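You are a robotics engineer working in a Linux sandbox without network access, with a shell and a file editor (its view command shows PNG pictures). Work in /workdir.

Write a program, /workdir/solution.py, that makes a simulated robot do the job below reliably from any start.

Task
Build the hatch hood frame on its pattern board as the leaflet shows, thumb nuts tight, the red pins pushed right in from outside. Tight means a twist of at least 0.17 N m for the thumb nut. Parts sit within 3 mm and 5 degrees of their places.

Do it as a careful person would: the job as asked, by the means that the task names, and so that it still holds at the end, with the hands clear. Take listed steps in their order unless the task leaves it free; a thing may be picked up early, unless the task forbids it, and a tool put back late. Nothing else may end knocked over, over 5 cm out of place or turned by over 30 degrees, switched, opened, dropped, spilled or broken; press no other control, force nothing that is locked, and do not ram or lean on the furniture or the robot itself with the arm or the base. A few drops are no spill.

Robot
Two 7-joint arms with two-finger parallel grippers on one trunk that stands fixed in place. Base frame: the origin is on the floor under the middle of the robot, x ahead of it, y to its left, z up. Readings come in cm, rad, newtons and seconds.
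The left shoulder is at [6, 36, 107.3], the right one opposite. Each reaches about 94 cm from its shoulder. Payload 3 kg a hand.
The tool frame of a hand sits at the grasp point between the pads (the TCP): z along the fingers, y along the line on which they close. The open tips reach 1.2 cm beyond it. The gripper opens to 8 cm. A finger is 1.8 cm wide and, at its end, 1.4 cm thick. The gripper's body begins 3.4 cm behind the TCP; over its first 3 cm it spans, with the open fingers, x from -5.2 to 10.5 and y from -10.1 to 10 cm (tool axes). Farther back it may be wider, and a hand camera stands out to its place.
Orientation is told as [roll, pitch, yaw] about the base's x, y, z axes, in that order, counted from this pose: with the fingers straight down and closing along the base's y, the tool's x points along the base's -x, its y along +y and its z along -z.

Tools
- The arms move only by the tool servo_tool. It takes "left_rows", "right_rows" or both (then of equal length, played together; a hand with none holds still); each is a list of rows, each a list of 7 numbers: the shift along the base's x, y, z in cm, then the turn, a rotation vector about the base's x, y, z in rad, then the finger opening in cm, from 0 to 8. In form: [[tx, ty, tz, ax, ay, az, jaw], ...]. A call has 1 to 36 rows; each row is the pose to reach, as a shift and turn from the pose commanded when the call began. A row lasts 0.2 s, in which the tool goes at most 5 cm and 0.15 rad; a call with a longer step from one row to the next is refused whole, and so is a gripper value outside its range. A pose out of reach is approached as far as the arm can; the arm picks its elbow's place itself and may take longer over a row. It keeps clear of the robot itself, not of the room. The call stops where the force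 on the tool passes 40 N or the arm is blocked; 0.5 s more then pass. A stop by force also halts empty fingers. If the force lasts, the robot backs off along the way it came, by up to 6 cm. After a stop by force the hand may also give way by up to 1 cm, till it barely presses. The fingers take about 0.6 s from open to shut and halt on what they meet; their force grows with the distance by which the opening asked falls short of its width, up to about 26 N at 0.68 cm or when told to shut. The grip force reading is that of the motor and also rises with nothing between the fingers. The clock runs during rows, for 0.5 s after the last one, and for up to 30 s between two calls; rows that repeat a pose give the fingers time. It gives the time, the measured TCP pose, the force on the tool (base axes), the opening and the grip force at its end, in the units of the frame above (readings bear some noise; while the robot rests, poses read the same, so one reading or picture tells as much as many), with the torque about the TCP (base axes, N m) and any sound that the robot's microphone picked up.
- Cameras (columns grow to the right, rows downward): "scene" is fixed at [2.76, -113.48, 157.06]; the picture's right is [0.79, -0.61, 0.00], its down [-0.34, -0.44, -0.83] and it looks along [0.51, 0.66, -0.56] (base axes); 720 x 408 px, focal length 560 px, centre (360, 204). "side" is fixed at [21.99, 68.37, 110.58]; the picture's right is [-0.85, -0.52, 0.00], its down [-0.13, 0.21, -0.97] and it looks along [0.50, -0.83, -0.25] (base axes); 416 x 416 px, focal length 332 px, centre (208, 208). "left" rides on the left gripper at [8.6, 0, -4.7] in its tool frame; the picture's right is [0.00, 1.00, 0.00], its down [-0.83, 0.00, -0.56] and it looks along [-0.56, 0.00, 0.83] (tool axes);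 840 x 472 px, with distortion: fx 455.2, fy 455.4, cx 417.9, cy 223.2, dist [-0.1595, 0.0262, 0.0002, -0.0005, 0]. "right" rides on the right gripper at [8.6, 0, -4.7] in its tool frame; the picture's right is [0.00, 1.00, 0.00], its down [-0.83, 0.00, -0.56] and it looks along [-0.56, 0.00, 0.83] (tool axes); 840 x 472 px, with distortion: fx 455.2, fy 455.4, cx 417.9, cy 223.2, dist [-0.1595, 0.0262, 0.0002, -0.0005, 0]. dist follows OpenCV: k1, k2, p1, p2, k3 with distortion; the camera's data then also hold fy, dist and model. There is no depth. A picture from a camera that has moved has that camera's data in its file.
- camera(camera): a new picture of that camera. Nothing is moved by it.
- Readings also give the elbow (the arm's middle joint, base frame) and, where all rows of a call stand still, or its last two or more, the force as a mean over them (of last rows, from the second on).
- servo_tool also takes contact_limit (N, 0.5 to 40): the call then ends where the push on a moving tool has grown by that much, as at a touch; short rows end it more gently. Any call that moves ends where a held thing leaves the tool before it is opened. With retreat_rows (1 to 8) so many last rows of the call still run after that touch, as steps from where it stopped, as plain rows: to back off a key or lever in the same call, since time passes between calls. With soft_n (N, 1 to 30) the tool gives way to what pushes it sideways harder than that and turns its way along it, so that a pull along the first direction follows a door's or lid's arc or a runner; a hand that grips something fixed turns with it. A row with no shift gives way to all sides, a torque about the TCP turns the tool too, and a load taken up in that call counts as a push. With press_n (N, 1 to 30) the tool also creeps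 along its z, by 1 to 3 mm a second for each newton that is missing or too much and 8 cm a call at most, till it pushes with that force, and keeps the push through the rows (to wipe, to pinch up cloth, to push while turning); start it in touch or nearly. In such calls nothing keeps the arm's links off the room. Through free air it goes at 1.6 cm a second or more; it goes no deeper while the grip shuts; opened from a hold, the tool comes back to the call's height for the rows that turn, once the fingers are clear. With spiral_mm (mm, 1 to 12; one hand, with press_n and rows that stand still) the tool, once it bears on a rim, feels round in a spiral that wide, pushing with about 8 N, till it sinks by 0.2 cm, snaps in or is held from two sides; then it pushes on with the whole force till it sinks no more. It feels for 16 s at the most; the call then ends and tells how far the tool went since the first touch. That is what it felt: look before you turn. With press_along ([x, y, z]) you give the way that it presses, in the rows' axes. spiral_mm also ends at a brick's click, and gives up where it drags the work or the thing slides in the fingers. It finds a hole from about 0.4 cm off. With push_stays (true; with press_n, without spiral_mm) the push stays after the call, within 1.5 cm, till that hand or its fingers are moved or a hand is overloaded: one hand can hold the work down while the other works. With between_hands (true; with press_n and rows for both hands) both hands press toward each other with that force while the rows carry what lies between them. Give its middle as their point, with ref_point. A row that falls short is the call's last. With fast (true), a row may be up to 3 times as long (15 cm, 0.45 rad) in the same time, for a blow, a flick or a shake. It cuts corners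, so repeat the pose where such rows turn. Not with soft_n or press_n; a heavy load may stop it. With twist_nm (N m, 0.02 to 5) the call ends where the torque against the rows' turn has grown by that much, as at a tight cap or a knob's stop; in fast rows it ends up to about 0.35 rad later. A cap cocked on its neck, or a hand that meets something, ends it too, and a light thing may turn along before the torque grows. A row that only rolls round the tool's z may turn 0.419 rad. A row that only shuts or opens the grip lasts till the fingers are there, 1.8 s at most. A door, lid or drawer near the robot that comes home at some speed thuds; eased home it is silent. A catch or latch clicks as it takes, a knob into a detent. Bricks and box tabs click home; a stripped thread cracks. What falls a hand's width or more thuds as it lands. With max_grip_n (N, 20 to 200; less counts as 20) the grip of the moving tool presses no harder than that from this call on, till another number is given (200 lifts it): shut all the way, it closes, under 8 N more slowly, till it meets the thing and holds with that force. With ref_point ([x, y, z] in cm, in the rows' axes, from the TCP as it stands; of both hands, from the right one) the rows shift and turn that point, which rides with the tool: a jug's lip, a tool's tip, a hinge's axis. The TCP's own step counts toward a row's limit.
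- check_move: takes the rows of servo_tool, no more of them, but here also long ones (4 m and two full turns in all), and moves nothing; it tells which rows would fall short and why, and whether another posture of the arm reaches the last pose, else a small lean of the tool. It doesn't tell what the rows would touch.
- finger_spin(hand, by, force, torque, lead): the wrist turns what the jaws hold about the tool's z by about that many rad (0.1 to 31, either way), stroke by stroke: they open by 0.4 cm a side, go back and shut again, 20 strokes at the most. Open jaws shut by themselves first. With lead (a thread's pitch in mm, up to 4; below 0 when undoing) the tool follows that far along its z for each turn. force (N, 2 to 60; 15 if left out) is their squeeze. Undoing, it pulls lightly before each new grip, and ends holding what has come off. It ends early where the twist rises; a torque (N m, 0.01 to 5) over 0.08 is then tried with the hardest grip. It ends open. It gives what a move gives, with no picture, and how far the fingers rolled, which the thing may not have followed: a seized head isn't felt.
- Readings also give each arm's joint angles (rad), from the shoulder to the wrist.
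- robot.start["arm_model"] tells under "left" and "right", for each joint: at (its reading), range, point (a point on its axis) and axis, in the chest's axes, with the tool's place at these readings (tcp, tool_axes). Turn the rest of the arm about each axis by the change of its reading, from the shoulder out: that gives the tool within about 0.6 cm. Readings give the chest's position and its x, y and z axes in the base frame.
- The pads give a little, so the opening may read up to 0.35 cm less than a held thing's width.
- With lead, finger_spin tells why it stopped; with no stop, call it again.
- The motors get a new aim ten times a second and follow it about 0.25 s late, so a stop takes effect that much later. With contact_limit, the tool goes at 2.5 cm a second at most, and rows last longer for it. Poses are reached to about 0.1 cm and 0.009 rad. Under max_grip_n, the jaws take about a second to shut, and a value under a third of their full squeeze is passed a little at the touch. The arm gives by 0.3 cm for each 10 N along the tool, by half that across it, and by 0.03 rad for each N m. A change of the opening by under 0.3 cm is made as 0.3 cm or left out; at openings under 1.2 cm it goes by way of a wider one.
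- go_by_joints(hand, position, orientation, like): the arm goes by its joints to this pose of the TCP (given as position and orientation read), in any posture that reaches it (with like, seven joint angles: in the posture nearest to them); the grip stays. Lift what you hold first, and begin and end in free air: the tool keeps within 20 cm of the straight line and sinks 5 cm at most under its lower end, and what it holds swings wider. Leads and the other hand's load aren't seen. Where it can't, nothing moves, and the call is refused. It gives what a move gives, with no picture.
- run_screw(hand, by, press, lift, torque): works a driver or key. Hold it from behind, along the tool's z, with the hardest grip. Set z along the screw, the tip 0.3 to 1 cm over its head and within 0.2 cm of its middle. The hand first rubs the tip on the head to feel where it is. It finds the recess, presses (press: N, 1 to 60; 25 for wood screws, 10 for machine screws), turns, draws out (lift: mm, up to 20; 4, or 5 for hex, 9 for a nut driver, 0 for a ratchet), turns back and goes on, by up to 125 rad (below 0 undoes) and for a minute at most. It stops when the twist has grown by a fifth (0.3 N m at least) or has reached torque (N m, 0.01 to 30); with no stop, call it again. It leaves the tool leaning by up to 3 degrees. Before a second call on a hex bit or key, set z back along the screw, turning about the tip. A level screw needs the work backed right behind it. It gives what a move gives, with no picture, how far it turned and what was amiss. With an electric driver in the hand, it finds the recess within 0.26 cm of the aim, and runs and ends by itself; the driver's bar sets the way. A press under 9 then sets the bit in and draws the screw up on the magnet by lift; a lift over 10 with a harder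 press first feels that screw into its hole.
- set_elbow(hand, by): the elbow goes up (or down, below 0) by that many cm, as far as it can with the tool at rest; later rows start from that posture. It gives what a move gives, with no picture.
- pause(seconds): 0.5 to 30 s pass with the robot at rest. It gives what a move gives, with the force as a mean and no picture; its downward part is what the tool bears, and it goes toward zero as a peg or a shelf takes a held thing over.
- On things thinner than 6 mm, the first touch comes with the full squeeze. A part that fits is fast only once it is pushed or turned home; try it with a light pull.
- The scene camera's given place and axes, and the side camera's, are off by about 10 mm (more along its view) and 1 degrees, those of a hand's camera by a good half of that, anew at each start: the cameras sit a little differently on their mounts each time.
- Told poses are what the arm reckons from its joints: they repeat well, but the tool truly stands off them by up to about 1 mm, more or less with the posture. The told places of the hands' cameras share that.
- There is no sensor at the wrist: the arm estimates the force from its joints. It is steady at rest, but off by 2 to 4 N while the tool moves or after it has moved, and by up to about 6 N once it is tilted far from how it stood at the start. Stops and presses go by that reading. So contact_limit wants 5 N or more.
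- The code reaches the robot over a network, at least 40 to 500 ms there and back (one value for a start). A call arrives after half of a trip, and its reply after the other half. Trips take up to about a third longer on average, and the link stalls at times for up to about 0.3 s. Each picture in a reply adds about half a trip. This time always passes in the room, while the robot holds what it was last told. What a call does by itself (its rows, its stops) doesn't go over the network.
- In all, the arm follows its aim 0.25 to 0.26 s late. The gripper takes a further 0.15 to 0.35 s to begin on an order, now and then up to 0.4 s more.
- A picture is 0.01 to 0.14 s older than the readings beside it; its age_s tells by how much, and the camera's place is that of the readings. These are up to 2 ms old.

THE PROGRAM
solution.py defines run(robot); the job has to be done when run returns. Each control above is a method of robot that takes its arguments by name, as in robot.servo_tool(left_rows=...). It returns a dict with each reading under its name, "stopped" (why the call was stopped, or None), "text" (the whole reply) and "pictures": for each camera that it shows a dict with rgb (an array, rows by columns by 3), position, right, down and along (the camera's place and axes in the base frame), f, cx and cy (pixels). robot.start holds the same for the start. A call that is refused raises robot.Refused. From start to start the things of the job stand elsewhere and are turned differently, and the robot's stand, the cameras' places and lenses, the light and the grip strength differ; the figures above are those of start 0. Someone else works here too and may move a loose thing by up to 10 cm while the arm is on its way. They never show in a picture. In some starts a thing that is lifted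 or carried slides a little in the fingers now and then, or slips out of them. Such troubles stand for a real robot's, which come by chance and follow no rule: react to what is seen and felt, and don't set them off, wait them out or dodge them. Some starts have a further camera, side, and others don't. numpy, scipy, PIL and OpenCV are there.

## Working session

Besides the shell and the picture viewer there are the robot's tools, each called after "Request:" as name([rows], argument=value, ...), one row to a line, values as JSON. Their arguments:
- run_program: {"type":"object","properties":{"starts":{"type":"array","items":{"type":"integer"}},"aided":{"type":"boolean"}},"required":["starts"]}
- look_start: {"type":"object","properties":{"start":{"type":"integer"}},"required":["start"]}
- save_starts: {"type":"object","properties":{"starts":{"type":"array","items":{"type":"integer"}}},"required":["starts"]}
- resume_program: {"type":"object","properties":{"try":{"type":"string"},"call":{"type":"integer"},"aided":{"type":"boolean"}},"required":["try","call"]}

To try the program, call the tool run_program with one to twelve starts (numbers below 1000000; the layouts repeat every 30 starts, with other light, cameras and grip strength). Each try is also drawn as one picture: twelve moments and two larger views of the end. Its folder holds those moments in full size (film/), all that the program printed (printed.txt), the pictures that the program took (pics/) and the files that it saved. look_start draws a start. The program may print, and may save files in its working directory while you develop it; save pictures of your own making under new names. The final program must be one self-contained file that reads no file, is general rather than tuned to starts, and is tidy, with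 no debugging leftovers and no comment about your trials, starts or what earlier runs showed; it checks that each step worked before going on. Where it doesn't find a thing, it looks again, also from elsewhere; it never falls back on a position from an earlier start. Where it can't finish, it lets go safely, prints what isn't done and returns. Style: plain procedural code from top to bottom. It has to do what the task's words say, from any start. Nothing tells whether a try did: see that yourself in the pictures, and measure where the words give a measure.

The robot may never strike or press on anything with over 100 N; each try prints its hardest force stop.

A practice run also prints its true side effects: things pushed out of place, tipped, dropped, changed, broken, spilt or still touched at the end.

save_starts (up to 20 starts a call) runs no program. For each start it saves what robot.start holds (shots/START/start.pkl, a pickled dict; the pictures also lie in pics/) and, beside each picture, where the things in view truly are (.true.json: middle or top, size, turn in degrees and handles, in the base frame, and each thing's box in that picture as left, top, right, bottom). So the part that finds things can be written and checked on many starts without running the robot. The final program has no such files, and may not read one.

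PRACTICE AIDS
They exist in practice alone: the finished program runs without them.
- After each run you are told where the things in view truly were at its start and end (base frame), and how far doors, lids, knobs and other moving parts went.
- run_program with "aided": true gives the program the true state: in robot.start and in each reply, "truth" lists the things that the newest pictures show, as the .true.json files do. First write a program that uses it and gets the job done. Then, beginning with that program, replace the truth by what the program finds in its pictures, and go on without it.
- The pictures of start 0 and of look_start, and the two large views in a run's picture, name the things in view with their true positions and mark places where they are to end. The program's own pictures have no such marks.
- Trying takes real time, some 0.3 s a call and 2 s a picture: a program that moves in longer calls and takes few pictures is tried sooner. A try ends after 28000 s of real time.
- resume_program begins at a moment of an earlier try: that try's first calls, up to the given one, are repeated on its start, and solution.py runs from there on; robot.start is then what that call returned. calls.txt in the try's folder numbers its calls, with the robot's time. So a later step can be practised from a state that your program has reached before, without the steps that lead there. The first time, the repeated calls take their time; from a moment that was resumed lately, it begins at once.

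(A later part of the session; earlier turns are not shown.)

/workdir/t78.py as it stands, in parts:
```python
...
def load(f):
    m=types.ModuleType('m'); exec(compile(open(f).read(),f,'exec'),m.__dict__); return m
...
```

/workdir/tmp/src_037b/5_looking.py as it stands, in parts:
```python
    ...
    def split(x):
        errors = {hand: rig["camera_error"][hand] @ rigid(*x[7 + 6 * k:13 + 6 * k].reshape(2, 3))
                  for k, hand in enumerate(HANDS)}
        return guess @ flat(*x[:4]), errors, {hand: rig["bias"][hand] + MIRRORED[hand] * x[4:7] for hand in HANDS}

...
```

View /workdir/runs/037_start51/film.png

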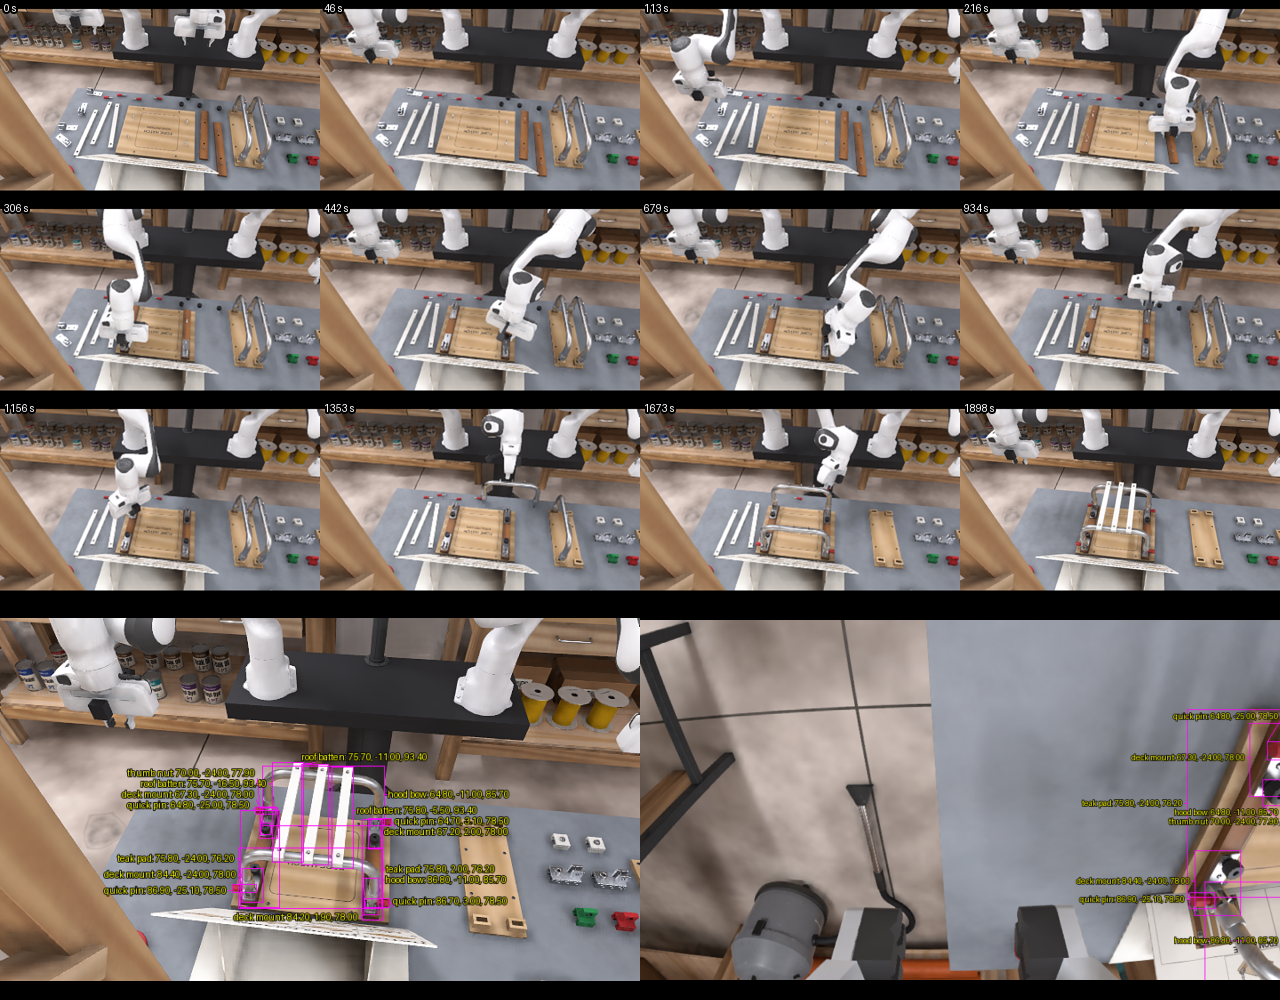

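```bash
cd /workdir && for s in 51 52 57 62; do echo == $s; grep '=====plan pin\|built pin\|pushed' runs/037_start$s/notes.txt | tail -18 | grep -v '^--' | cut -c1-260; done; python - <<'EOF'
import pickle
L=pickle.load(open('runs/034_start41/log.pkl','rb'))
last=[c[2]['truth'] for c in L if isinstance(c[2],dict) and c[2].get('truth')]
for T in last[-25:]:
    for t in T:
        if 'pin' in t['name']: print({k:v for k,v in t.items() if k!='box'})
    print()
EOF
```

```text
== 51
 720   1540 p126 pushed 2.414
 729   1554 p128 pushed -0.077
 733   1557 p130 built pin True [ 0.056 -0.058  0.035] [ 0.011  0.    -0.019]
 733   1557 p130 =====plan pin 1 -1 right fit [-1.984  0.     0.836  3.142 -0.4   -0.   ] from [ 57.757 -39.992  74.744   0.      0.      1.567] to [ 86.852 -25.003  78.604  -0.5     0.      1.57 ] True
 750   1588 p134 pushed 2.275
 762   1600 p138 pushed -0.091
 766   1604 p140 built pin True [-0.04   0.086  0.08 ] [-0.032  0.     0.017]
 766   1604 p140 =====plan pin -1 1 right shift [-0.09  -0.     0.58  -3.142  0.    -1.571] from [ 56.932 -25.048  74.744   0.      0.     -1.474] to [ 57.293 -29.041  74.744   0.      0.      1.571] False
 777   1642 p142 =====plan pin -1 1 right fit [-1.984  0.     0.836  3.142 -0.4   -0.   ] from [ 57.204 -29.109  74.744   0.      0.      1.572] to [64.723  2.921 78.604  0.5    0.    -1.571] True
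 795   1686 p145 pushed 0.134
 799   1689 p147 built pin True [ 0.049 -0.145  0.034] [ 0.011 -0.    -0.018]
 799   1689 p147 =====plan pin -1 -1 right shift [-0.09  -0.     0.58  -3.142  0.    -1.571] from [ 55.035 -14.344  74.744   0.      0.     -1.733] to [ 57.293 -29.041  74.744   0.      0.      1.571] False
 812   1724 p149 =====plan pin -1 -1 right fit [-1.984  0.     0.836  3.142 -0.4   -0.   ] from [ 57.277 -29.115  74.744   0.      0.      1.571] to [ 64.771 -24.97   78.604   0.4     0.      1.567] True
 828   1756 p152 pushed 0.052
 832   1760 p154 built pin True [-0.048  0.007  0.032] [-0.005  0.    -0.011]
 847   1787 p159 pushed -0.034
 864   1814 p165 pushed -0.057
 905   1891 p180 pushed -0.06
== 52
 737   1598 p129 =====plan pin 1 1 left fit [-2.089  0.     0.879  3.142 -0.6   -0.   ] from [57.299 12.01  74.723  0.     0.     0.786] to [86.741  2.953 78.583  0.5   -0.    -1.58 ] True
 755   1645 p133 pushed 0.198
 759   1649 p135 built pin True [ 0.023 -0.075  0.013] [ 0.007 -0.    -0.013]
 759   1649 p135 =====plan pin 1 -1 right fit [-1.984  0.     0.836  3.142 -0.4   -0.   ] from [ 58.369 -41.896  74.723   0.      0.      1.442] to [ 86.811 -24.912  78.583  -0.5     0.      1.571] True
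 775   1683 p138 pushed 0.168
 779   1686 p140 built pin True [-0.015  0.001 -0.003] [-0.009 -0.     0.026]
 779   1686 p140 =====plan pin -1 1 right shift [-0.09  -0.     0.58  -3.142  0.    -1.571] from [ 57.341 -23.563  74.723   0.      0.     -1.643] to [ 57.293 -28.99   74.723   0.      0.      1.572] False
 791   1723 p142 =====plan pin -1 1 right fit [-1.984  0.     0.836  3.142 -0.4   -0.   ] from [ 57.294 -29.053  74.723   0.      0.      1.574] to [64.72   2.958 78.583  0.5    0.    -1.573] True
 808   1768 p145 pushed 0.076
 812   1772 p147 built pin True [0.045 0.001 0.015] [ 0.011 -0.    -0.021]
 812   1772 p147 =====plan pin -1 -1 right shift [-0.09  -0.119  0.735  3.142 -0.2    1.571] from [ 57.989 -14.973  74.723   0.      0.     -1.822] to [ 61.808 -50.987  74.723   0.      0.     -3.141] False
 824   1804 p149 =====plan pin -1 -1 right fit [-1.984  0.     0.836  3.142 -0.4   -0.   ] from [ 61.837 -50.969  74.723   0.      0.      3.134] to [ 64.832 -24.904  78.583   0.4     0.      1.574] True
 839   1832 p153 pushed 2.307
 846   1841 p155 pushed 0.168
 850   1845 p157 built pin True [-0.015 -0.036 -0.004] [-0.005 -0.    -0.013]
 869   1884 p163 pushed 0.017
 888   1914 p170 pushed -0.057
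 921   1995 p181 pushed -0.162
== 57
 718   1536 p125 =====plan pin 1 1 right shift [-1.75   0.     0.58   3.142  0.     3.142] from [ 56.014 -31.67   74.792   0.      0.      1.603] to [57.359 11.956 74.792  0.     0.     0.786] False
 730   1587 p127 =====plan pin 1 1 left fit [-2.089  0.     0.879  3.142 -0.6   -0.   ] from [57.347 11.938 74.792  0.     0.     0.789] to [86.876  2.951 78.652  0.5    0.    -1.561] True
 746   1632 p130 pushed 0.173
 750   1636 p132 built pin True [ 0.032 -0.06   0.022] [ 0.006  0.    -0.01 ]
 750   1636 p132 =====plan pin 1 -1 right fit [-1.984  0.     0.836  3.142 -0.4   -0.   ] from [ 59.487 -40.254  74.792   0.      0.      1.516] to [ 86.875 -24.892  78.652  -0.4     0.      1.581] True
 766   1669 p135 pushed 0.15
 770   1672 p137 built pin True [0.008 0.004 0.006] [-0.006 -0.     0.014]
 770   1672 p137 =====plan pin -1 1 right shift [-0.09  -0.119  0.735 -3.142  0.2   -1.571] from [ 57.989 -14.346  74.792   0.      0.     -1.767] to [ 61.911 -51.04   74.792   0.      0.     -3.141] False
 781   1710 p139 =====plan pin -1 1 right fit [-1.984  0.     0.836  3.142 -0.4   -0.   ] from [ 61.952 -51.064  74.792   0.      0.     -3.137] to [64.901  2.936 78.652  0.5    0.    -1.574] True
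 797   1749 p142 pushed 0.074
 801   1753 p144 built pin True [ 0.032  0.025 -0.008] [ 0.009 -0.    -0.016]
 801   1753 p144 =====plan pin -1 -1 right shift [-0.09  -0.119  0.735 -3.142  0.2   -1.571] from [ 58.789 -23.723  74.792   0.      0.     -1.875] to [ 61.911 -51.04   74.792   0.      0.     -3.141] False
 812   1782 p146 =====plan pin -1 -1 right fit [-1.984  0.     0.836  3.142 -0.4   -0.   ] from [ 61.938 -51.032  74.792   0.      0.     -3.141] to [ 64.839 -24.966  78.652   0.4    -0.      1.558] True
 827   1813 p150 pushed 0.116
 831   1816 p152 built pin True [-0.022 -0.013 -0.003] [-0.002  0.    -0.004]
 846   1845 p157 pushed 0.014
 861   1871 p162 pushed -0.028
 899   1949 p175 pushed -0.057
== 62
 747   1541 p127 =====plan pin 1 1 right shift [-1.75   0.     0.58   3.142  0.     3.142] from [ 55.568 -32.131  74.765   0.      0.      1.61 ] to [ 57.292 -16.985  74.765   0.      0.     -0.001] False
 758   1582 p129 =====plan pin 1 1 left fit [-2.038  0.     0.865  3.142 -0.5   -0.   ] from [ 57.216 -16.964  74.765   0.      0.     -0.003] to [86.853  2.931 78.625  0.4    0.    -1.583] True
 784   1639 p136 pushed 0.066
 788   1642 p138 built pin True [ 0.06  -0.102  0.026] [ 0.007 -0.    -0.014]
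 788   1642 p138 =====plan pin 1 -1 right fit [-1.984  0.     0.836  3.142 -0.4   -0.   ] from [ 59.056 -45.103  74.765   0.      0.      1.5  ] to [ 86.775 -24.937  78.625  -0.4     0.      1.587] True
 805   1677 p141 pushed 0.157
 809   1681 p143 built pin True [0.007 0.082 0.004] [-0.005 -0.     0.012]
 809   1681 p143 =====plan pin -1 1 right shift [-0.09  -0.     0.58  -3.142  0.    -1.571] from [ 57.023 -22.689  74.765   0.      0.     -1.687] to [ 57.285 -28.985  74.765   0.      0.      1.57 ] False
 822   1721 p145 =====plan pin -1 1 right fit [-1.984  0.     0.836  3.142 -0.4   -0.   ] from [ 57.331 -29.03   74.765   0.      0.      1.565] to [64.799  2.977 78.625  0.5    0.    -1.566] True
 839   1764 p148 pushed 0.101
 843   1768 p150 built pin True [ 0.046 -0.083  0.034] [ 0.013  0.    -0.022]
 843   1768 p150 =====plan pin -1 -1 right shift [-0.09  -0.119  0.735 -3.142  0.2   -1.571] from [ 58.654 -11.076  74.765   0.      0.     -1.591] to [ 61.773 -50.988  74.765   0.      0.      3.141] False
 855   1803 p152 =====plan pin -1 -1 right fit [-1.984  0.     0.836  3.142 -0.4   -0.   ] from [ 61.813 -50.933  74.765  -0.      0.      3.141] to [ 64.712 -24.895  78.625   0.4     0.      1.562] True
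 874   1836 p157 pushed 0.118
 878   1839 p159 built pin True [ 0.043  0.122 -0.012] [-0.004  0.    -0.009]
 893   1868 p164 pushed -0.003
 911   1904 p170 pushed -0.075
 927   1939 p175 pushed -0.06
{'name': 'quick pin', 'centre': [64.8, -25.1, 78.5], 'size': [1.5, 1.5, 5.1], 'yaw': -8.0, 'tilt': 93, 'foot_top_z': [77.5, 79.6]}
{'name': 'quick pin', 'centre': [64.8, 3.2, 78.5], 'size': [1.5, 1.5, 5.1], 'yaw': 174.0, 'tilt': 93, 'foot_top_z': [77.4, 79.6]}
{'name': 'quick pin', 'centre': [86.8, 3.0, 78.5], 'size': [1.5, 1.5, 5.1], 'yaw': -6.0, 'tilt': 93, 'foot_top_z': [77.4, 79.7]}
{'name': 'quick pin', 'centre': [86.8, -25.1, 78.5], 'size': [1.5, 1.5, 5.1], 'yaw': 8.0, 'tilt': 94, 'foot_top_z': [77.4, 79.6]}

{'name': 'quick pin', 'centre': [64.8, -25.1, 78.5], 'size': [1.5, 1.5, 5.1], 'yaw': -8.0, 'tilt': 93, 'foot_top_z': [77.5, 79.6]}
{'name': 'quick pin', 'centre': [64.8, 3.2, 78.5], 'size': [1.5, 1.5, 5.1], 'yaw': 174.0, 'tilt': 93, 'foot_top_z': [77.4, 79.6]}
{'name': 'quick pin', 'centre': [86.8, 3.0, 78.5], 'size': [1.5, 1.5, 5.1], 'yaw': -6.0, 'tilt': 93, 'foot_top_z': [77.4, 79.7]}
{'name': 'quick pin', 'centre': [86.8, -25.1, 78.5], 'size': [1.5, 1.5, 5.1], 'yaw': 8.0, 'tilt': 94, 'foot_top_z': [77.4, 79.6]}

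{'name': 'quick pin', 'centre': [64.8, -25.1, 78.5], 'size': [1.5, 1.5, 5.1], 'yaw': -8.0, 'tilt': 93, 'foot_top_z': [77.5, 79.6]}
{'name': 'quick pin', 'centre': [64.8, 3.2, 78.5], 'size': [1.5, 1.5, 5.1], 'yaw': 174.0, 'tilt': 93, 'foot_top_z': [77.4, 79.6]}
{'name': 'quick pin', 'centre': [86.8, 3.0, 78.5], 'size': [1.5, 1.5, 5.1], 'yaw': -6.0, 'tilt': 93, 'foot_top_z': [77.4, 79.7]}
{'name': 'quick pin', 'centre': [86.8, -25.1, 78.5], 'size': [1.5, 1.5, 5.1], 'yaw': 8.0, 'tilt': 94, 'foot_top_z': [77.4, 79.6]}

{'name': 'quick pin', 'centre': [64.8, -25.1, 78.5], 'size': [1.5, 1.5, 5.1], 'yaw': -8.0, 'tilt': 93, 'foot_top_z': [77.5, 79.6]}
{'name': 'quick pin', 'centre': [64.8, 3.2, 78.5], 'size': [1.5, 1.5, 5.1], 'yaw': 174.0, 'tilt': 93, 'foot_top_z': [77.4, 79.6]}
{'name': 'quick pin', 'centre': [86.8, 3.0, 78.5], 'size': [1.5, 1.5, 5.1], 'yaw': -6.0, 'tilt': 93, 'foot_top_z': [77.4, 79.7]}
{'name': 'quick pin', 'centre': [86.8, -25.1, 78.5], 'size': [1.5, 1.5, 5.1], 'yaw': 8.0, 'tilt': 94, 'foot_top_z': [77.4, 79.6]}

{'name': 'quick pin', 'centre': [64.8, -25.1, 78.5], 'size': [1.5, 1.5, 5.1], 'yaw': -8.0, 'tilt': 93, 'foot_top_z': [77.5, 79.6]}
{'name': 'quick pin', 'centre': [64.8, 3.2, 78.5], 'size': [1.5, 1.5, 5.1], 'yaw': 174.0, 'tilt': 93, 'foot_top_z': [77.4, 79.6]}
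{'name': 'quick pin', 'centre': [86.8, 3.0, 78.5], 'size': [1.5, 1.5, 5.1], 'yaw': -6.0, 'tilt': 93, 'foot_top_z': [77.4, 79.7]}
{'name': 'quick pin', 'centre': [86.8, -25.1, 78.5], 'size': [1.5, 1.5, 5.1], 'yaw': 8.0, 'tilt': 94, 'foot_top_z': [77.4, 79.6]}

{'name': 'quick pin', 'centre': [64.8, -25.1, 78.5], 'size': [1.5, 1.5, 5.1], 'yaw': -8.0, 'tilt': 93, 'foot_top_z': [77.5, 79.6]}
{'name': 'quick pin', 'centre': [64.8, 3.2, 78.5], 'size': [1.5, 1.5, 5.1], 'yaw': 174.0, 'tilt': 93, 'foot_top_z': [77.4, 79.6]}
{'name': 'quick pin', 'centre': [86.8, 3.0, 78.5], 'size': [1.5, 1.5, 5.1], 'yaw': -6.0, 'tilt': 93, 'foot_top_z': [77.4, 79.7]}
{'name': 'quick pin', 'centre': [86.8, -25.1, 78.5], 'size': [1.5, 1.5, 5.1], 'yaw': 8.0, 'tilt': 94, 'foot_top_z': [77.4, 79.6]}

{'name': 'quick pin', 'centre': [64.8, -25.1, 78.5], 'size': [1.5, 1.5, 5.1], 'yaw': -8.0, 'tilt': 93, 'foot_top_z': [77.5, 79.6]}
{'name': 'quick pin', 'centre': [64.8, 3.2, 78.5], 'size': [1.5, 1.5, 5.1], 'yaw': 174.0, 'tilt': 93, 'foot_top_z': [77.4, 79.6]}
{'name': 'quick pin', 'centre': [86.8, 3.0, 78.5], 'size': [1.5, 1.5, 5.1], 'yaw': -6.0, 'tilt': 93, 'foot_top_z': [77.4, 79.7]}
{'name': 'quick pin', 'centre': [86.8, -25.1, 78.5], 'size': [1.5, 1.5, 5.1], 'yaw': 8.0, 'tilt': 94, 'foot_top_z': [77.4, 79.6]}

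{'name': 'quick pin', 'centre': [64.8, -25.1, 78.5], 'size': [1.5, 1.5, 5.1], 'yaw': -8.0, 'tilt': 93, 'foot_top_z': [77.5, 79.6]}
{'name': 'quick pin', 'centre': [64.8, 3.2, 78.5], 'size': [1.5, 1.5, 5.1], 'yaw': 174.0, 'tilt': 93, 'foot_top_z': [77.4, 79.6]}
{'name': 'quick pin', 'centre': [86.8, 3.0, 78.5], 'size': [1.5, 1.5, 5.1], 'yaw': -6.0, 'tilt': 93, 'foot_top_z': [77.4, 79.7]}
{'name': 'quick pin', 'centre': [86.8, -25.1, 78.5], 'size': [1.5, 1.5, 5.1], 'yaw': 8.0, 'tilt': 94, 'foot_top_z': [77.4, 79.6]}

{'name': 'quick pin', 'centre': [64.8, -25.1, 78.5], 'size': [1.5, 1.5, 5.1], 'yaw': -8.0, 'tilt': 93, 'foot_top_z': [77.5, 79.6]}
{'name': 'quick pin', 'centre': [64.8, 3.2, 78.5], 'size': [1.5, 1.5, 5.1], 'yaw': 174.0, 'tilt': 93, 'foot_top_z': [77.4, 79.6]}
{'name': 'quick pin', 'centre': [86.8, 3.0, 78.5], 'size': [1.5, 1.5, 5.1], 'yaw': -6.0, 'tilt': 93, 'foot_top_z': [77.4, 79.7]}
{'name': 'quick pin', 'centre': [86.8, -25.1, 78.5], 'size': [1.5, 1.5, 5.1], 'yaw': 8.0, 'tilt': 94, 'foot_top_z': [77.4, 79.6]}

{'name': 'quick pin', 'centre': [64.8, -25.1, 78.5], 'size': [1.5, 1.5, 5.1], 'yaw': -8.0, 'tilt': 93, 'foot_top_z': [77.5, 79.6]}
{'name': 'quick pin', 'centre': [64.8, 3.2, 78.5], 'size': [1.5, 1.5, 5.1], 'yaw': 174.0, 'tilt': 93, 'foot_top_z': [77.4, 79.6]}
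{'name': 'quick pin', 'centre': [86.8, 3.0, 78.5], 'size': [1.5, 1.5, 5.1], 'yaw': -6.0, 'tilt': 93, 'foot_top_z': [77.4, 79.7]}
{'name': 'quick pin', 'centre': [86.8, -25.1, 78.5], 'size': [1.5, 1.5, 5.1], 'yaw': 8.0, 'tilt': 94, 'foot_top_z': [77.4, 79.6]}

{'name': 'quick pin', 'centre': [64.8, -25.1, 78.5], 'size': [1.5, 1.5, 5.1], 'yaw': -8.0, 'tilt': 93, 'foot_top_z': [77.5, 79.6]}
{'name': 'quick pin', 'centre': [64.8, 3.2, 78.5], 'size': [1.5, 1.5, 5.1], 'yaw': 174.0, 'tilt': 93, 'foot_top_z': [77.4, 79.6]}
{'name': 'quick pin', 'centre': [86.8, 3.0, 78.5], 'size': [1.5, 1.5, 5.1], 'yaw': -6.0, 'tilt': 93, 'foot_top_z': [77.4, 79.7]}
{'name': 'quick pin', 'centre': [86.8, -25.1, 78.5], 'size': [1.5, 1.5, 5.1], 'yaw': 8.0, 'tilt': 94, 'foot_top_z': [77.4, 79.6]}

{'name': 'quick pin', 'centre': [64.8, -25.1, 78.5], 'size': [1.5, 1.5, 5.1], 'yaw': -8.0, 'tilt': 93, 'foot_top_z': [77.5, 79.6]}
{'name': 'quick pin', 'centre': [64.8, 3.2, 78.5], 'size': [1.5, 1.5, 5.1], 'yaw': 174.0, 'tilt': 93, 'foot_top_z': [77.4, 79.6]}
{'name': 'quick pin', 'centre': [86.8, 3.0, 78.5], 'size': [1.5, 1.5, 5.1], 'yaw': -6.0, 'tilt': 93, 'foot_top_z': [77.4, 79.7]}
{'name': 'quick pin', 'centre': [86.8, -25.1, 78.5], 'size': [1.5, 1.5, 5.1], 'yaw': 8.0, 'tilt': 94, 'foot_top_z': [77.4, 79.6]}

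{'name': 'quick pin', 'centre': [64.8, -25.1, 78.5], 'size': [1.5, 1.5, 5.1], 'yaw': -8.0, 'tilt': 93, 'foot_top_z': [77.5, 79.6]}
{'name': 'quick pin', 'centre': [64.8, 3.2, 78.5], 'size': [1.5, 1.5, 5.1], 'yaw': 174.0, 'tilt': 93, 'foot_top_z': [77.4, 79.6]}
{'name': 'quick pin', 'centre': [86.8, 3.0, 78.5], 'size': [1.5, 1.5, 5.1], 'yaw': -6.0, 'tilt': 93, 'foot_top_z': [77.4, 79.7]}
{'name': 'quick pin', 'centre': [86.8, -25.1, 78.5], 'size': [1.5, 1.5, 5.1], 'yaw': 8.0, 'tilt': 94, 'foot_top_z': [77.4, 79.6]}

{'name': 'quick pin', 'centre': [64.8, -25.1, 78.5], 'size': [1.5, 1.5, 5.1], 'yaw': -8.0, 'tilt': 93, 'foot_top_z': [77.5, 79.6]}
{'name': 'quick pin', 'centre': [64.8, 3.2, 78.5], 'size': [1.5, 1.5, 5.1], 'yaw': 174.0, 'tilt': 93, 'foot_top_z': [77.4, 79.6]}
{'name': 'quick pin', 'centre': [86.8, 3.0, 78.5], 'size': [1.5, 1.5, 5.1], 'yaw': -6.0, 'tilt': 93, 'foot_top_z': [77.4, 79.7]}
{'name': 'quick pin', 'centre': [86.8, -25.1, 78.5], 'size': [1.5, 1.5, 5.1], 'yaw': 8.0, 'tilt': 94, 'foot_top_z': [77.4, 79.6]}

{'name': 'quick pin', 'centre': [64.8, -25.1, 78.5], 'size': [1.5, 1.5, 5.1], 'yaw': -8.0, 'tilt': 93, 'foot_top_z': [77.5, 79.6]}
{'name': 'quick pin', 'centre': [64.8, 3.2, 78.5], 'size': [1.5, 1.5, 5.1], 'yaw': 174.0, 'tilt': 93, 'foot_top_z': [77.4, 79.6]}
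{'name': 'quick pin', 'centre': [86.8, 3.0, 78.5], 'size': [1.5, 1.5, 5.1], 'yaw': -6.0, 'tilt': 93, 'foot_top_z': [77.4, 79.7]}
{'name': 'quick pin', 'centre': [86.8, -25.1, 78.5], 'size': [1.5, 1.5, 5.1], 'yaw': 8.0, 'tilt': 94, 'foot_top_z': [77.4, 79.6]}

{'name': 'quick pin', 'centre': [64.8, -25.1, 78.5], 'size': [1.5, 1.5, 5.1], 'yaw': -8.0, 'tilt': 93, 'foot_top_z': [77.5, 79.6]}
{'name': 'quick pin', 'centre': [64.8, 3.2, 78.5], 'size': [1.5, 1.5, 5.1], 'yaw': 174.0, 'tilt': 93, 'foot_top_z': [77.4, 79.6]}
{'name': 'quick pin', 'centre': [86.8, 3.0, 78.5], 'size': [1.5, 1.5, 5.1], 'yaw': -6.0, 'tilt': 93, 'foot_top_z': [77.4, 79.7]}
{'name': 'quick pin', 'centre': [86.8, -25.1, 78.5], 'size': [1.5, 1.5, 5.1], 'yaw': 8.0, 'tilt': 94, 'foot_top_z': [77.4, 79.6]}

{'name': 'quick pin', 'centre': [64.8, -25.1, 78.5], 'size': [1.5, 1.5, 5.1], 'yaw': -8.0, 'tilt': 93, 'foot_top_z': [77.5, 79.6]}
{'name': 'quick pin', 'centre': [64.8, 3.2, 78.5], 'size': [1.5, 1.5, 5.1], 'yaw': 174.0, 'tilt': 93, 'foot_top_z': [77.4, 79.6]}
{'name': 'quick pin', 'centre': [86.8, 3.0, 78.5], 'size': [1.5, 1.5, 5.1], 'yaw': -6.0, 'tilt': 93, 'foot_top_z': [77.4, 79.7]}
{'name': 'quick pin', 'centre': [86.8, -25.1, 78.5], 'size': [1.5, 1.5, 5.1], 'yaw': 8.0, 'tilt': 94, 'foot_top_z': [77.4, 79.6]}

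{'name': 'quick pin', 'centre': [64.8, -25.1, 78.5], 'size': [1.5, 1.5, 5.1], 'yaw': -8.0, 'tilt': 93, 'foot_top_z': [77.5, 79.6]}
{'name': 'quick pin', 'centre': [64.8, 3.2, 78.5], 'size': [1.5, 1.5, 5.1], 'yaw': 174.0, 'tilt': 93, 'foot_top_z': [77.4, 79.6]}
{'name': 'quick pin', 'centre': [86.8, 3.0, 78.5], 'size': [1.5, 1.5, 5.1], 'yaw': -6.0, 'tilt': 93, 'foot_top_z': [77.4, 79.7]}
{'name': 'quick pin', 'centre': [86.8, -25.1, 78.5], 'size': [1.5, 1.5, 5.1], 'yaw': 8.0, 'tilt': 94, 'foot_top_z': [77.4, 79.6]}

{'name': 'quick pin', 'centre': [64.8, -25.1, 78.5], 'size': [1.5, 1.5, 5.1], 'yaw': -8.0, 'tilt': 93, 'foot_top_z': [77.5, 79.6]}
{'name': 'quick pin', 'centre': [64.8, 3.2, 78.5], 'size': [1.5, 1.5, 5.1], 'yaw': 174.0, 'tilt': 93, 'foot_top_z': [77.4, 79.6]}
{'name': 'quick pin', 'centre': [86.8, 3.0, 78.5], 'size': [1.5, 1.5, 5.1], 'yaw': -6.0, 'tilt': 93, 'foot_top_z': [77.4, 79.7]}
{'name': 'quick pin', 'centre': [86.8, -25.1, 78.5], 'size': [1.5, 1.5, 5.1], 'yaw': 8.0, 'tilt': 94, 'foot_top_z': [77.4, 79.6]}

{'name': 'quick pin', 'centre': [64.8, -25.1, 78.5], 'size': [1.5, 1.5, 5.1], 'yaw': -8.0, 'tilt': 93, 'foot_top_z': [77.5, 79.6]}
{'name': 'quick pin', 'centre': [64.8, 3.2, 78.5], 'size': [1.5, 1.5, 5.1], 'yaw': 174.0, 'tilt': 93, 'foot_top_z': [77.4, 79.6]}
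{'name': 'quick pin', 'centre': [86.8, 3.0, 78.5], 'size': [1.5, 1.5, 5.1], 'yaw': -6.0, 'tilt': 93, 'foot_top_z': [77.4, 79.7]}
{'name': 'quick pin', 'centre': [86.8, -25.1, 78.5], 'size': [1.5, 1.5, 5.1], 'yaw': 8.0, 'tilt': 94, 'foot_top_z': [77.4, 79.6]}

{'name': 'quick pin', 'centre': [64.8, -25.1, 78.5], 'size': [1.5, 1.5, 5.1], 'yaw': -8.0, 'tilt': 93, 'foot_top_z': [77.5, 79.6]}
{'name': 'quick pin', 'centre': [64.8, 3.2, 78.5], 'size': [1.5, 1.5, 5.1], 'yaw': 174.0, 'tilt': 93, 'foot_top_z': [77.4, 79.6]}
{'name': 'quick pin', 'centre': [86.8, 3.0, 78.5], 'size': [1.5, 1.5, 5.1], 'yaw': -6.0, 'tilt': 93, 'foot_top_z': [77.4, 79.7]}
{'name': 'quick pin', 'centre': [86.8, -25.1, 78.5], 'size': [1.5, 1.5, 5.1], 'yaw': 8.0, 'tilt': 94, 'foot_top_z': [77.4, 79.6]}

{'name': 'quick pin', 'centre': [64.8, -25.1, 78.5], 'size': [1.5, 1.5, 5.1], 'yaw': -8.0, 'tilt': 93, 'foot_top_z': [77.5, 79.6]}
{'name': 'quick pin', 'centre': [64.8, 3.2, 78.5], 'size': [1.5, 1.5, 5.1], 'yaw': 174.0, 'tilt': 93, 'foot_top_z': [77.4, 79.6]}
{'name': 'quick pin', 'centre': [86.8, 3.0, 78.5], 'size': [1.5, 1.5, 5.1], 'yaw': -6.0, 'tilt': 93, 'foot_top_z': [77.4, 79.7]}
{'name': 'quick pin', 'centre': [86.8, -25.1, 78.5], 'size': [1.5, 1.5, 5.1], 'yaw': 8.0, 'tilt': 94, 'foot_top_z': [77.4, 79.6]}

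{'name': 'quick pin', 'centre': [64.8, -25.1, 78.5], 'size': [1.5, 1.5, 5.1], 'yaw': -8.0, 'tilt': 93, 'foot_top_z': [77.5, 79.6]}
{'name': 'quick pin', 'centre': [64.8, 3.2, 78.5], 'size': [1.5, 1.5, 5.1], 'yaw': 174.0, 'tilt': 93, 'foot_top_z': [77.4, 79.6]}
{'name': 'quick pin', 'centre': [86.8, 3.0, 78.5], 'size': [1.5, 1.5, 5.1], 'yaw': -6.0, 'tilt': 93, 'foot_top_z': [77.4, 79.7]}
{'name': 'quick pin', 'centre': [86.8, -25.1, 78.5], 'size': [1.5, 1.5, 5.1], 'yaw': 8.0, 'tilt': 94, 'foot_top_z': [77.4, 79.6]}

{'name': 'quick pin', 'centre': [64.8, -25.1, 78.5], 'size': [1.5, 1.5, 5.1], 'yaw': -8.0, 'tilt': 93, 'foot_top_z': [77.5, 79.6]}
{'name': 'quick pin', 'centre': [64.8, 3.2, 78.5], 'size': [1.5, 1.5, 5.1], 'yaw': 174.0, 'tilt': 93, 'foot_top_z': [77.4, 79.6]}
{'name': 'quick pin', 'centre': [86.8, 3.0, 78.5], 'size': [1.5, 1.5, 5.1], 'yaw': -6.0, 'tilt': 93, 'foot_top_z': [77.4, 79.7]}
{'name': 'quick pin', 'centre': [86.8, -25.1, 78.5], 'size': [1.5, 1.5, 5.1], 'yaw': 8.0, 'tilt': 94, 'foot_top_z': [77.4, 79.6]}

{'name': 'quick pin', 'centre': [64.8, -25.1, 78.5], 'size': [1.5, 1.5, 5.1], 'yaw': -8.0, 'tilt': 93, 'foot_top_z': [77.5, 79.6]}
{'name': 'quick pin', 'centre': [64.8, 3.2, 78.5], 'size': [1.5, 1.5, 5.1], 'yaw': 174.0, 'tilt': 93, 'foot_top_z': [77.4, 79.6]}
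{'name': 'quick pin', 'centre': [86.8, 3.0, 78.5], 'size': [1.5, 1.5, 5.1], 'yaw': -6.0, 'tilt': 93, 'foot_top_z': [77.4, 79.7]}
{'name': 'quick pin', 'centre': [86.8, -25.1, 78.5], 'size': [1.5, 1.5, 5.1], 'yaw': 8.0, 'tilt': 94, 'foot_top_z': [77.4, 79.6]}
```

```bash
cd /workdir && python - <<'EOF'
import pickle,glob,collections
C=collections.Counter(); D=collections.Counter()
for r in sorted(glob.glob('runs/03[04]_start*')):
    try: L=pickle.load(open(r+'/log.pkl','rb'))
    except: continue
    T=[c[2]['truth'] for c in L if isinstance(c[2],dict) and c[2].get('truth')]
    seen={}
    yb=-16 if int(r.split('start')[1])%30 in(0,3,8) else -11
    for tt in T[-40:]:
        for t in tt:
            if 'pin' in t['name'] and t['centre'][2]>78.2 and t['centre'][2]<78.8 and abs(abs(t['centre'][1]-yb)-14)<0.6: seen[round(t['centre'][0]/5),t['centre'][1]>yb]=t
    for t in seen.values(): C[t['tilt']]+=1; D[round(abs(t['centre'][1]-yb)-13,1)]+=1
print(sorted(C.items()),sorted(D.items()))
EOF
for s in 51 53 62; do echo == $s; awk '/=====plan pin/{p=1} /=====plan batten/{p=0} p' runs/037_start$s/notes.txt | grep -B4 -A2 'seated' | grep 'feel\|pushed\|seated\|!!' | cut -c1-170; done
```

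```text
[(93, 37), (94, 34)] [(0.9, 1), (1.0, 28), (1.1, 36), (1.2, 6)]
== 51
 719   1539 p126 feel True 2.564 [-0.1  0.5  0.5]
 720   1539 p126 !! servo_tool stopped in row 3 (left hand): the force on the tool changed by as much as was asked; the commanded pose now li []
 720   1540 p126 feel True 2.564 [ 0.  -0.1 -0.2]
 720   1540 p126 pushed 2.414
 720   1540 p126 not seated 2.414 [ 0.003 -2.866 -0.027] [-0.001 -0.    -0.003]
 728   1553 p128 feel False 0.923 [-6.7 15.5  0.8]
 729   1554 p128 pushed -0.077
 730   1554 p129 seated [ 0.124  0.073 -0.191] [0.003 0.    0.002]
 749   1587 p134 feel True 2.415 [ 0.1 -0.4 -0.1]
 750   1587 p134 !! servo_tool stopped in row 4 (right hand): the force on the tool changed by as much as was asked; the commanded pose now l []
 750   1588 p134 feel True 2.425 [ 0.2 -0.2 -1.2]
 750   1588 p134 pushed 2.275
 750   1588 p134 not seated 2.275 [-0.02   2.863  0.012] [ 0.005 -0.     0.008]
 761   1599 p138 feel False 0.909 [ -2.1 -13.8  -1. ]
 762   1600 p138 pushed -0.091
 763   1600 p139 seated [ 0.049 -0.145 -0.063] [ 0.041 -0.     0.029]
 794   1685 p145 feel False 1.134 [ 8.3 20.4 -5.1]
 795   1686 p145 pushed 0.134
 796   1686 p146 seated [ 0.047 -0.078 -0.033] [-0.01   0.    -0.008]
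 827   1755 p152 feel False 1.052 [ -7.4 -21.8   2.1]
 828   1756 p152 pushed 0.052
 829   1756 p153 seated [-0.071 -0.242 -0.16 ] [ 0.069 -0.    -0.035]
== 53
 760   1713 p134 feel False 1.049 [-6.1 14.3  0.9]
 761   1714 p134 pushed 0.049
 762   1714 p135 seated [ 0.039 -0.077 -0.003] [-0.002 -0.     0.003]
 782   1752 p140 feel False 1.12 [ -3.5 -15.    1.3]
 783   1754 p140 pushed 0.12
 784   1754 p141 seated [0.037 0.049 0.003] [-0.011  0.    -0.001]
 818   1847 p148 feel False 0.959 [ 9.7 21.4 -4.9]
 819   1848 p148 pushed -0.041
 820   1848 p149 seated [ 0.093  0.08  -0.177] [-0.043  0.    -0.033]
 855   1941 p155 feel False 1.164 [ -5.6 -17.7   5.1]
 856   1942 p155 pushed 0.164
 857   1942 p156 seated [-0.006 -0.056  0.149] [ 0.06   0.001 -0.018]
== 62
 783   1638 p136 feel False 1.066 [-6.  20.1 -0.1]
 784   1639 p136 pushed 0.066
 785   1639 p137 seated [ 0.068  0.071 -0.038] [-0.041  0.    -0.016]
 804   1676 p141 feel False 1.157 [  1.5 -15.3  -0.9]
 805   1677 p141 pushed 0.157
 806   1677 p142 seated [ 0.033  0.021 -0.154] [-0.01 -0.    0.  ]
 838   1763 p148 feel False 1.101 [ 7.8 22.2 -6.1]
 839   1764 p148 pushed 0.101
 840   1764 p149 seated [ 0.061  0.04  -0.015] [-0.011 -0.    -0.007]
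 873   1835 p157 feel False 1.118 [ -3.8 -20.9   1.6]
 874   1836 p157 pushed 0.118
 875   1836 p158 seated [-0.081 -0.26  -0.287] [ 0.061 -0.001 -0.03 ]
```

```bash
cd /workdir && for s in 53 54 55 56; do echo == $s; grep -B4 -A12 'TROUBLE' runs/037_start$s/notes.txt | grep -v 'cand\|anchor\|align\|STATE\|truth' | cut -c1-230; done; grep -h '!!' runs/037_start*/notes.txt | grep -o '\[.*\]$' | sort | uniq -c | sort -rn | head
```

```text
== 53
 721   1561 p124 =====plan pin 1 1 right shift [-1.75   0.     0.58   3.142  0.     3.142] from [ 56.474 -30.951  74.741   0.      0.      1.412] to [57.292 12.055 74.741  0.     0.     0.785] False
 723   1589 p125 measure pin 0.011 150 [-0.028 -0.03  -0.002  0.     0.    -0.006] near 0.01 far 0.05 colour 0.00
 723   1589 p125 TROUBLE the pin is not where it was
--
 862   1952 p158 measure batten 0.979 90 [ 0.019  0.019 -0.004  0.     0.     0.001] near 0.98 far 0.98 colour 0.67
 864   1956 p158 feel False 0.039 [-0.7  0.5  4.8]
 865   1958 p158 shut 1.94 23.3 [-0.7  0.7  5. ]
 867   1960 p158 !! servo_tool stopped in row 9 (right hand): the held thing left the tool; the commanded pose is now the measured one ['heard: thud']
 867   1962 p158 TROUBLE the right hand was stopped on its way
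 879   1996 p162 found batten 0.818 [ 75.999 -32.209  74.056  -0.006  -0.      0.013]
 879   1996 p162 neighbour batten 0.82 [ 78.659 -38.885  74.001   0.      0.      0.013] [ 78.694 -38.998  74.068  -0.01   -0.003   0.015]
--
 899   2039 p169 measure batten 0.965 94 [ 0.051  0.099 -0.025  0.     0.    -0.002] near 0.97 far 0.97 colour 1.00
 901   2042 p169 feel False -0.072 [1.  0.3 1.8]
 902   2044 p169 shut 1.94 23.3 [1.1 0.3 1.9]
 903   2044 p169 !! servo_tool stopped in row 4 (right hand): the held thing left the tool; the commanded pose is now the measured one []
 903   2046 p169 TROUBLE the batten did not come up
== 54
 694   1615 p116 feel False 0.037 [1.  0.8 3.1]
 697   1618 p117 measure pin 0.664 152 [ 0.005  0.028 -0.     0.     0.    -0.004] near 0.66 far 0.66 colour 1.00
 697   1618 p117 =====plan pin 1 1 left fit [-2.089  0.     0.879  3.142 -0.6   -0.   ] from [57.321 12.031 74.763  0.     0.     0.781] to [86.783  2.963 78.623  0.5    0.    -1.574] True
 701   1635 p118 measure pin 0.004 148 [-0.004 -0.011 -0.     0.     0.    -0.001] near 0.00 far 0.00 colour 0.00
 701   1635 p118 TROUBLE the pin is not where it was
== 55
 586   1234 p99 measure nut 0.614 123 [-0.11  -0.029  0.004  0.     0.     0.   ] near 0.61 far 0.61 colour 1.00
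 588   1238 p99 feel False -0.013 [0.7 0.6 3.6]
 589   1239 p99 shut 2.24 32.0 [0.  0.  3.6]
 591   1241 p99 !! servo_tool stopped in row 11 (right hand): the held thing left the tool; the commanded pose is now the measured one []
 591   1245 p99 TROUBLE the right hand was stopped on its way
 603   1272 p103 found nut 0.659 [ 64.462 -10.439  75.261  -0.003  -0.008   0.006]
== 56
 391    965 p83 =====plan nut 1 -1 right fit [0.    0.    1.9   3.142 0.    0.393] from [58.36  -7.358 73.984  0.     0.     0.   ] to [ 81.653 -24.071  77.684   0.      0.      0.   ] True
 394    975 p84 measure nut 0.649 122 [ 0.143 -0.145  0.012  0.     0.     0.   ] near 0.65 far 0.65 colour 1.00
 396    980 p84 feel False -0.004 [-1.8  0.5 -0.6]
 397    982 p84 shut 0.0 18.2 [-1.6  0.5 -0.7]
 399    986 p84 TROUBLE the fingers missed the nut
     92 []
      1 ['heard: thud']
```

```bash
cd /workdir && for s in 53 54 56 57 59 60 61; do echo == $s; grep -v 'cand\|anchor\|align\|STATE\|truth' runs/037_start$s/notes.txt | grep -A3 'TROUBLE' | grep 'TROUBLE\|found\|neighbour\|plan' | cut -c1-230; done; for s in 57 59 60 61; do echo == $s; grep -v 'cand\|anchor\|STATE\|truth' runs/037_start$s/notes.txt | grep -B6 'TROUBLE' | cut -c1-230; done
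```

```text
== 53
 723   1589 p125 TROUBLE the pin is not where it was
 733   1621 p129 found pin 0.498 [ 55.326 -24.792  74.76    0.001  -0.008   1.428]
 733   1621 p129 neighbour pin 0.327 [ 59.562 -23.706  74.741   0.      0.     -1.604] [ 59.578 -23.806  74.771   0.02   -0.008  -1.611]
 733   1621 p129 neighbour pin 0.457 [ 56.316 -14.91   74.741   0.      0.     -1.938] [ 56.347 -14.978  74.752  -0.012   0.001  -1.926]
 867   1962 p158 TROUBLE the right hand was stopped on its way
 879   1996 p162 found batten 0.818 [ 75.999 -32.209  74.056  -0.006  -0.      0.013]
 879   1996 p162 neighbour batten 0.82 [ 78.659 -38.885  74.001   0.      0.      0.013] [ 78.694 -38.998  74.068  -0.01   -0.003   0.015]
 879   1996 p162 =====plan batten 0 1 right fit [-4.266  0.     1.656  3.142 -0.4    3.142] from [ 75.998 -32.205  74.001   0.      0.      0.013] to [75.788 -5.447 92.901  0.     0.    -3.14 ] True
 903   2046 p169 TROUBLE the batten did not come up
 914   2075 p173 found batten 0.863 [ 78.886 -38.788  74.059  -0.006  -0.      0.019]
 914   2075 p173 neighbour batten 0.836 [ 75.928 -42.663  74.001   0.      0.     -0.001] [ 75.971 -42.818  74.059  -0.012   0.     -0.001]
 914   2075 p173 =====plan batten 0 0 right fit [ 4.381  0.     1.555  3.142 -0.2   -0.   ] from [ 78.886 -38.785  74.001   0.      0.      0.019] to [ 75.778 -10.947  92.901   0.      0.     -3.14 ] True
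== 54
 701   1635 p118 TROUBLE the pin is not where it was
 710   1669 p122 found pin 0.598 [63.253 18.356 74.771  0.001 -0.008  0.814]
 710   1669 p122 =====plan pin 1 1 left fit [-2.089  0.     0.879  3.142 -0.6   -0.   ] from [63.253 18.356 74.763  0.     0.     0.814] to [86.783  2.963 78.623  0.5    0.    -1.574] True
== 56
 399    986 p84 TROUBLE the fingers missed the nut
 409   1018 p88 found nut 0.119 [54.453 -0.804 76.46   0.122  1.152 -2.524]
 418   1063 p92 found nut 0.476 [59.634 -1.457 74.026  0.001  0.007  2.004]
 418   1063 p92 neighbour nut 0.599 [53.62   0.322 73.984  0.     0.     0.   ] [53.793  0.238 74.022 -0.006 -0.019  0.002]
== 57
  99    234 p38 TROUBLE the pad has slipped
 111    262 p42 found pad 0.695 [75.885  2.056 75.23   0.     0.001 -3.14 ]
 111    262 p42 neighbour nut 0.685 [57.025  0.404 74.052  0.     0.     0.   ] [57.003  0.337 74.013 -0.001 -0.019  0.001]
 111    262 p42 neighbour nut 0.707 [59.094 -4.983 74.052  0.     0.     0.   ] [59.122 -4.988 74.054  0.01  -0.012  0.002]
== 59
 793   1788 p135 TROUBLE something is in the way to the pin
 802   1820 p139 found pin 0.511 [ 57.422 -29.147  74.792  -0.012  -0.008   1.569]
 802   1820 p139 neighbour batten 0.893 [ 76.106 -32.398  74.045   0.      0.     -0.   ] [ 73.11  -30.379  74.104  -0.005   0.003   3.139]
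 802   1820 p139 =====plan pin -1 1 right fit [-1.984  0.     0.836  3.142 -0.4   -0.   ] from [ 57.422 -29.147  74.785   0.      0.      1.569] to [64.909  2.949 78.645  0.5    0.    -1.588] True
== 60
 683   1427 p120 TROUBLE the pin can't be fitted as it is held
 700   1496 p124 found pin 0.514 [ 57.397 -22.099  74.751   0.015  -0.012  -0.028]
 700   1496 p124 neighbour pin 0.518 [ 56.486 -27.782  74.744   0.      0.     -1.643] [ 56.564 -27.804  74.749  -0.      0.006  -1.628]
 796   1743 p145 TROUBLE the right hand was stopped on its way
 808   1778 p149 found pin 0.507 [ 63.711 -54.018  74.726  -0.009  -0.001   2.94 ]
 808   1778 p149 neighbour batten 0.879 [ 74.148 -47.252  74.004   0.      0.     -0.059] [ 74.148 -47.234  74.009   0.01    0.002  -0.062]
 808   1778 p149 =====plan pin -1 -1 right fit [-1.984  0.     0.836  3.142 -0.4   -0.   ] from [ 63.711 -54.018  74.744   0.      0.      2.94 ] to [ 64.682 -29.918  78.604   0.4     0.      1.563] True
== 61
 716   1550 p124 TROUBLE the pin is not where it was
 725   1583 p128 found pin 0.535 [56.578  3.29  74.766 -0.007  0.019  0.83 ]
 725   1583 p128 =====plan pin 1 1 left fit [-2.089  0.     0.879  3.142 -0.6   -0.   ] from [56.578  3.29  74.756  0.     0.     0.83 ] to [86.785  2.906 78.616  0.5    0.    -1.562] True
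== 57
  97    230 p38 align [-0.026  0.035 -0.026] [ 0.001 -0.002 -0.   ]
  98    230 p38 !! servo_tool stopped in row 10 (left hand): the held thing left the tool; the commanded pose is now the measured one []
  98    233 p38 feel True 1.169 [ 1.1 -0.6  1.8]
  99    233 p38 !! servo_tool stopped in row 3 (left hand): the force on the tool changed by as much as was asked; the commanded pose now li []
  99    234 p38 feel True 1.179 [0.9 0.  0.8]
  99    234 p38 pushed 1.029
  99    234 p38 TROUBLE the pad has slipped
== 59
 785   1767 p134 =====plan pin -1 1 right fit [-1.984  0.     0.836  3.142 -0.4   -0.   ] from [ 57.427 -29.046  74.785   0.      0.      1.568] to [64.909  2.949 78.645  0.5    0.    -1.588] True
 789   1782 p135 measure pin 0.533 160 [-0.043 -0.024  0.01   0.     0.    -0.002] near 0.53 far 0.54 colour 1.00
 791   1783 p135 !! servo_tool stopped in row 5 (right hand): the force on the tool changed by as much as was asked; the commanded pose now l []
 791   1785 p135 feel True 0.925 [2.4 0.3 2.6]
 792   1785 p135 !! servo_tool stopped in row 2 (right hand): the force on the tool changed by as much as was asked; the commanded pose now l []
 792   1787 p135 feel True 0.894 [1.2 1.9 1.6]
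 793   1788 p135 TROUBLE something is in the way to the pin
== 60
 675   1402 p118 feel False 0.067 [-1.2  1.3 -1.6]
 676   1404 p118 shut 1.39 40.5 [-1.7  1.5 -2.4]
 681   1425 p119 measure pin 0.755 122 [-0.099 -0.009  0.113 -0.003 -0.006 -0.009] near 0.76 far 0.75 colour 1.00
 681   1425 p119 align [ 0.069 -0.1   -1.588] [-0.001  0.     0.011]
 683   1427 p120 measure pin 0.654 144 [ 0.072  0.027  0.1   -0.    -0.03   0.003] near 0.65 far 0.66 colour 1.00
 683   1427 p120 align [ 0.035  0.071 -0.098] [ 0.027 -0.001  0.014]
 683   1427 p120 TROUBLE the pin can't be fitted as it is held
--
 789   1727 p144 measure pin 0.631 182 [-0.051  0.011  0.005  0.     0.     0.004] near 0.63 far 0.63 colour 1.00
 789   1727 p144 =====plan pin -1 -1 right fit [-1.984  0.     0.836  3.142 -0.4   -0.   ] from [ 61.797 -56.016  74.744  -0.      0.     -3.138] to [ 64.682 -29.918  78.604   0.4     0.      1.563] True
 791   1733 p145 measure pin 0.691 160 [-0.002 -0.069  0.004  0.     0.     0.001] near 0.69 far 0.69 colour 1.00
 793   1736 p145 feel False 0.036 [ 0.3 -0.9  3.9]
 794   1738 p145 shut 1.39 39.7 [ 0.3 -0.8  4.1]
 796   1740 p145 !! servo_tool stopped in row 7 (right hand): the held thing left the tool; the commanded pose is now the measured one []
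 796   1743 p145 TROUBLE the right hand was stopped on its way
== 61
 705   1516 p122 feel False -0.022 [0.9 0.9 1.9]
 706   1518 p122 shut 1.41 30.6 [0.9 0.9 1.8]
 709   1531 p122 feel False -0.03 [ 0.7 -0.9  0.4]
 712   1534 p123 measure pin 0.709 168 [-0.011 -0.07  -0.017  0.     0.     0.001] near 0.71 far 0.71 colour 1.00
 712   1534 p123 =====plan pin 1 1 left fit [-2.089  0.     0.879  3.142 -0.6   -0.   ] from [57.335 11.918 74.756  0.     0.     0.787] to [86.785  2.906 78.616  0.5    0.    -1.562] True
 716   1550 p124 measure pin 0.024 148 [-0.036  0.017  0.     0.     0.     0.006] near 0.02 far 0.03 colour 0.00
 716   1550 p124 TROUBLE the pin is not where it was
```

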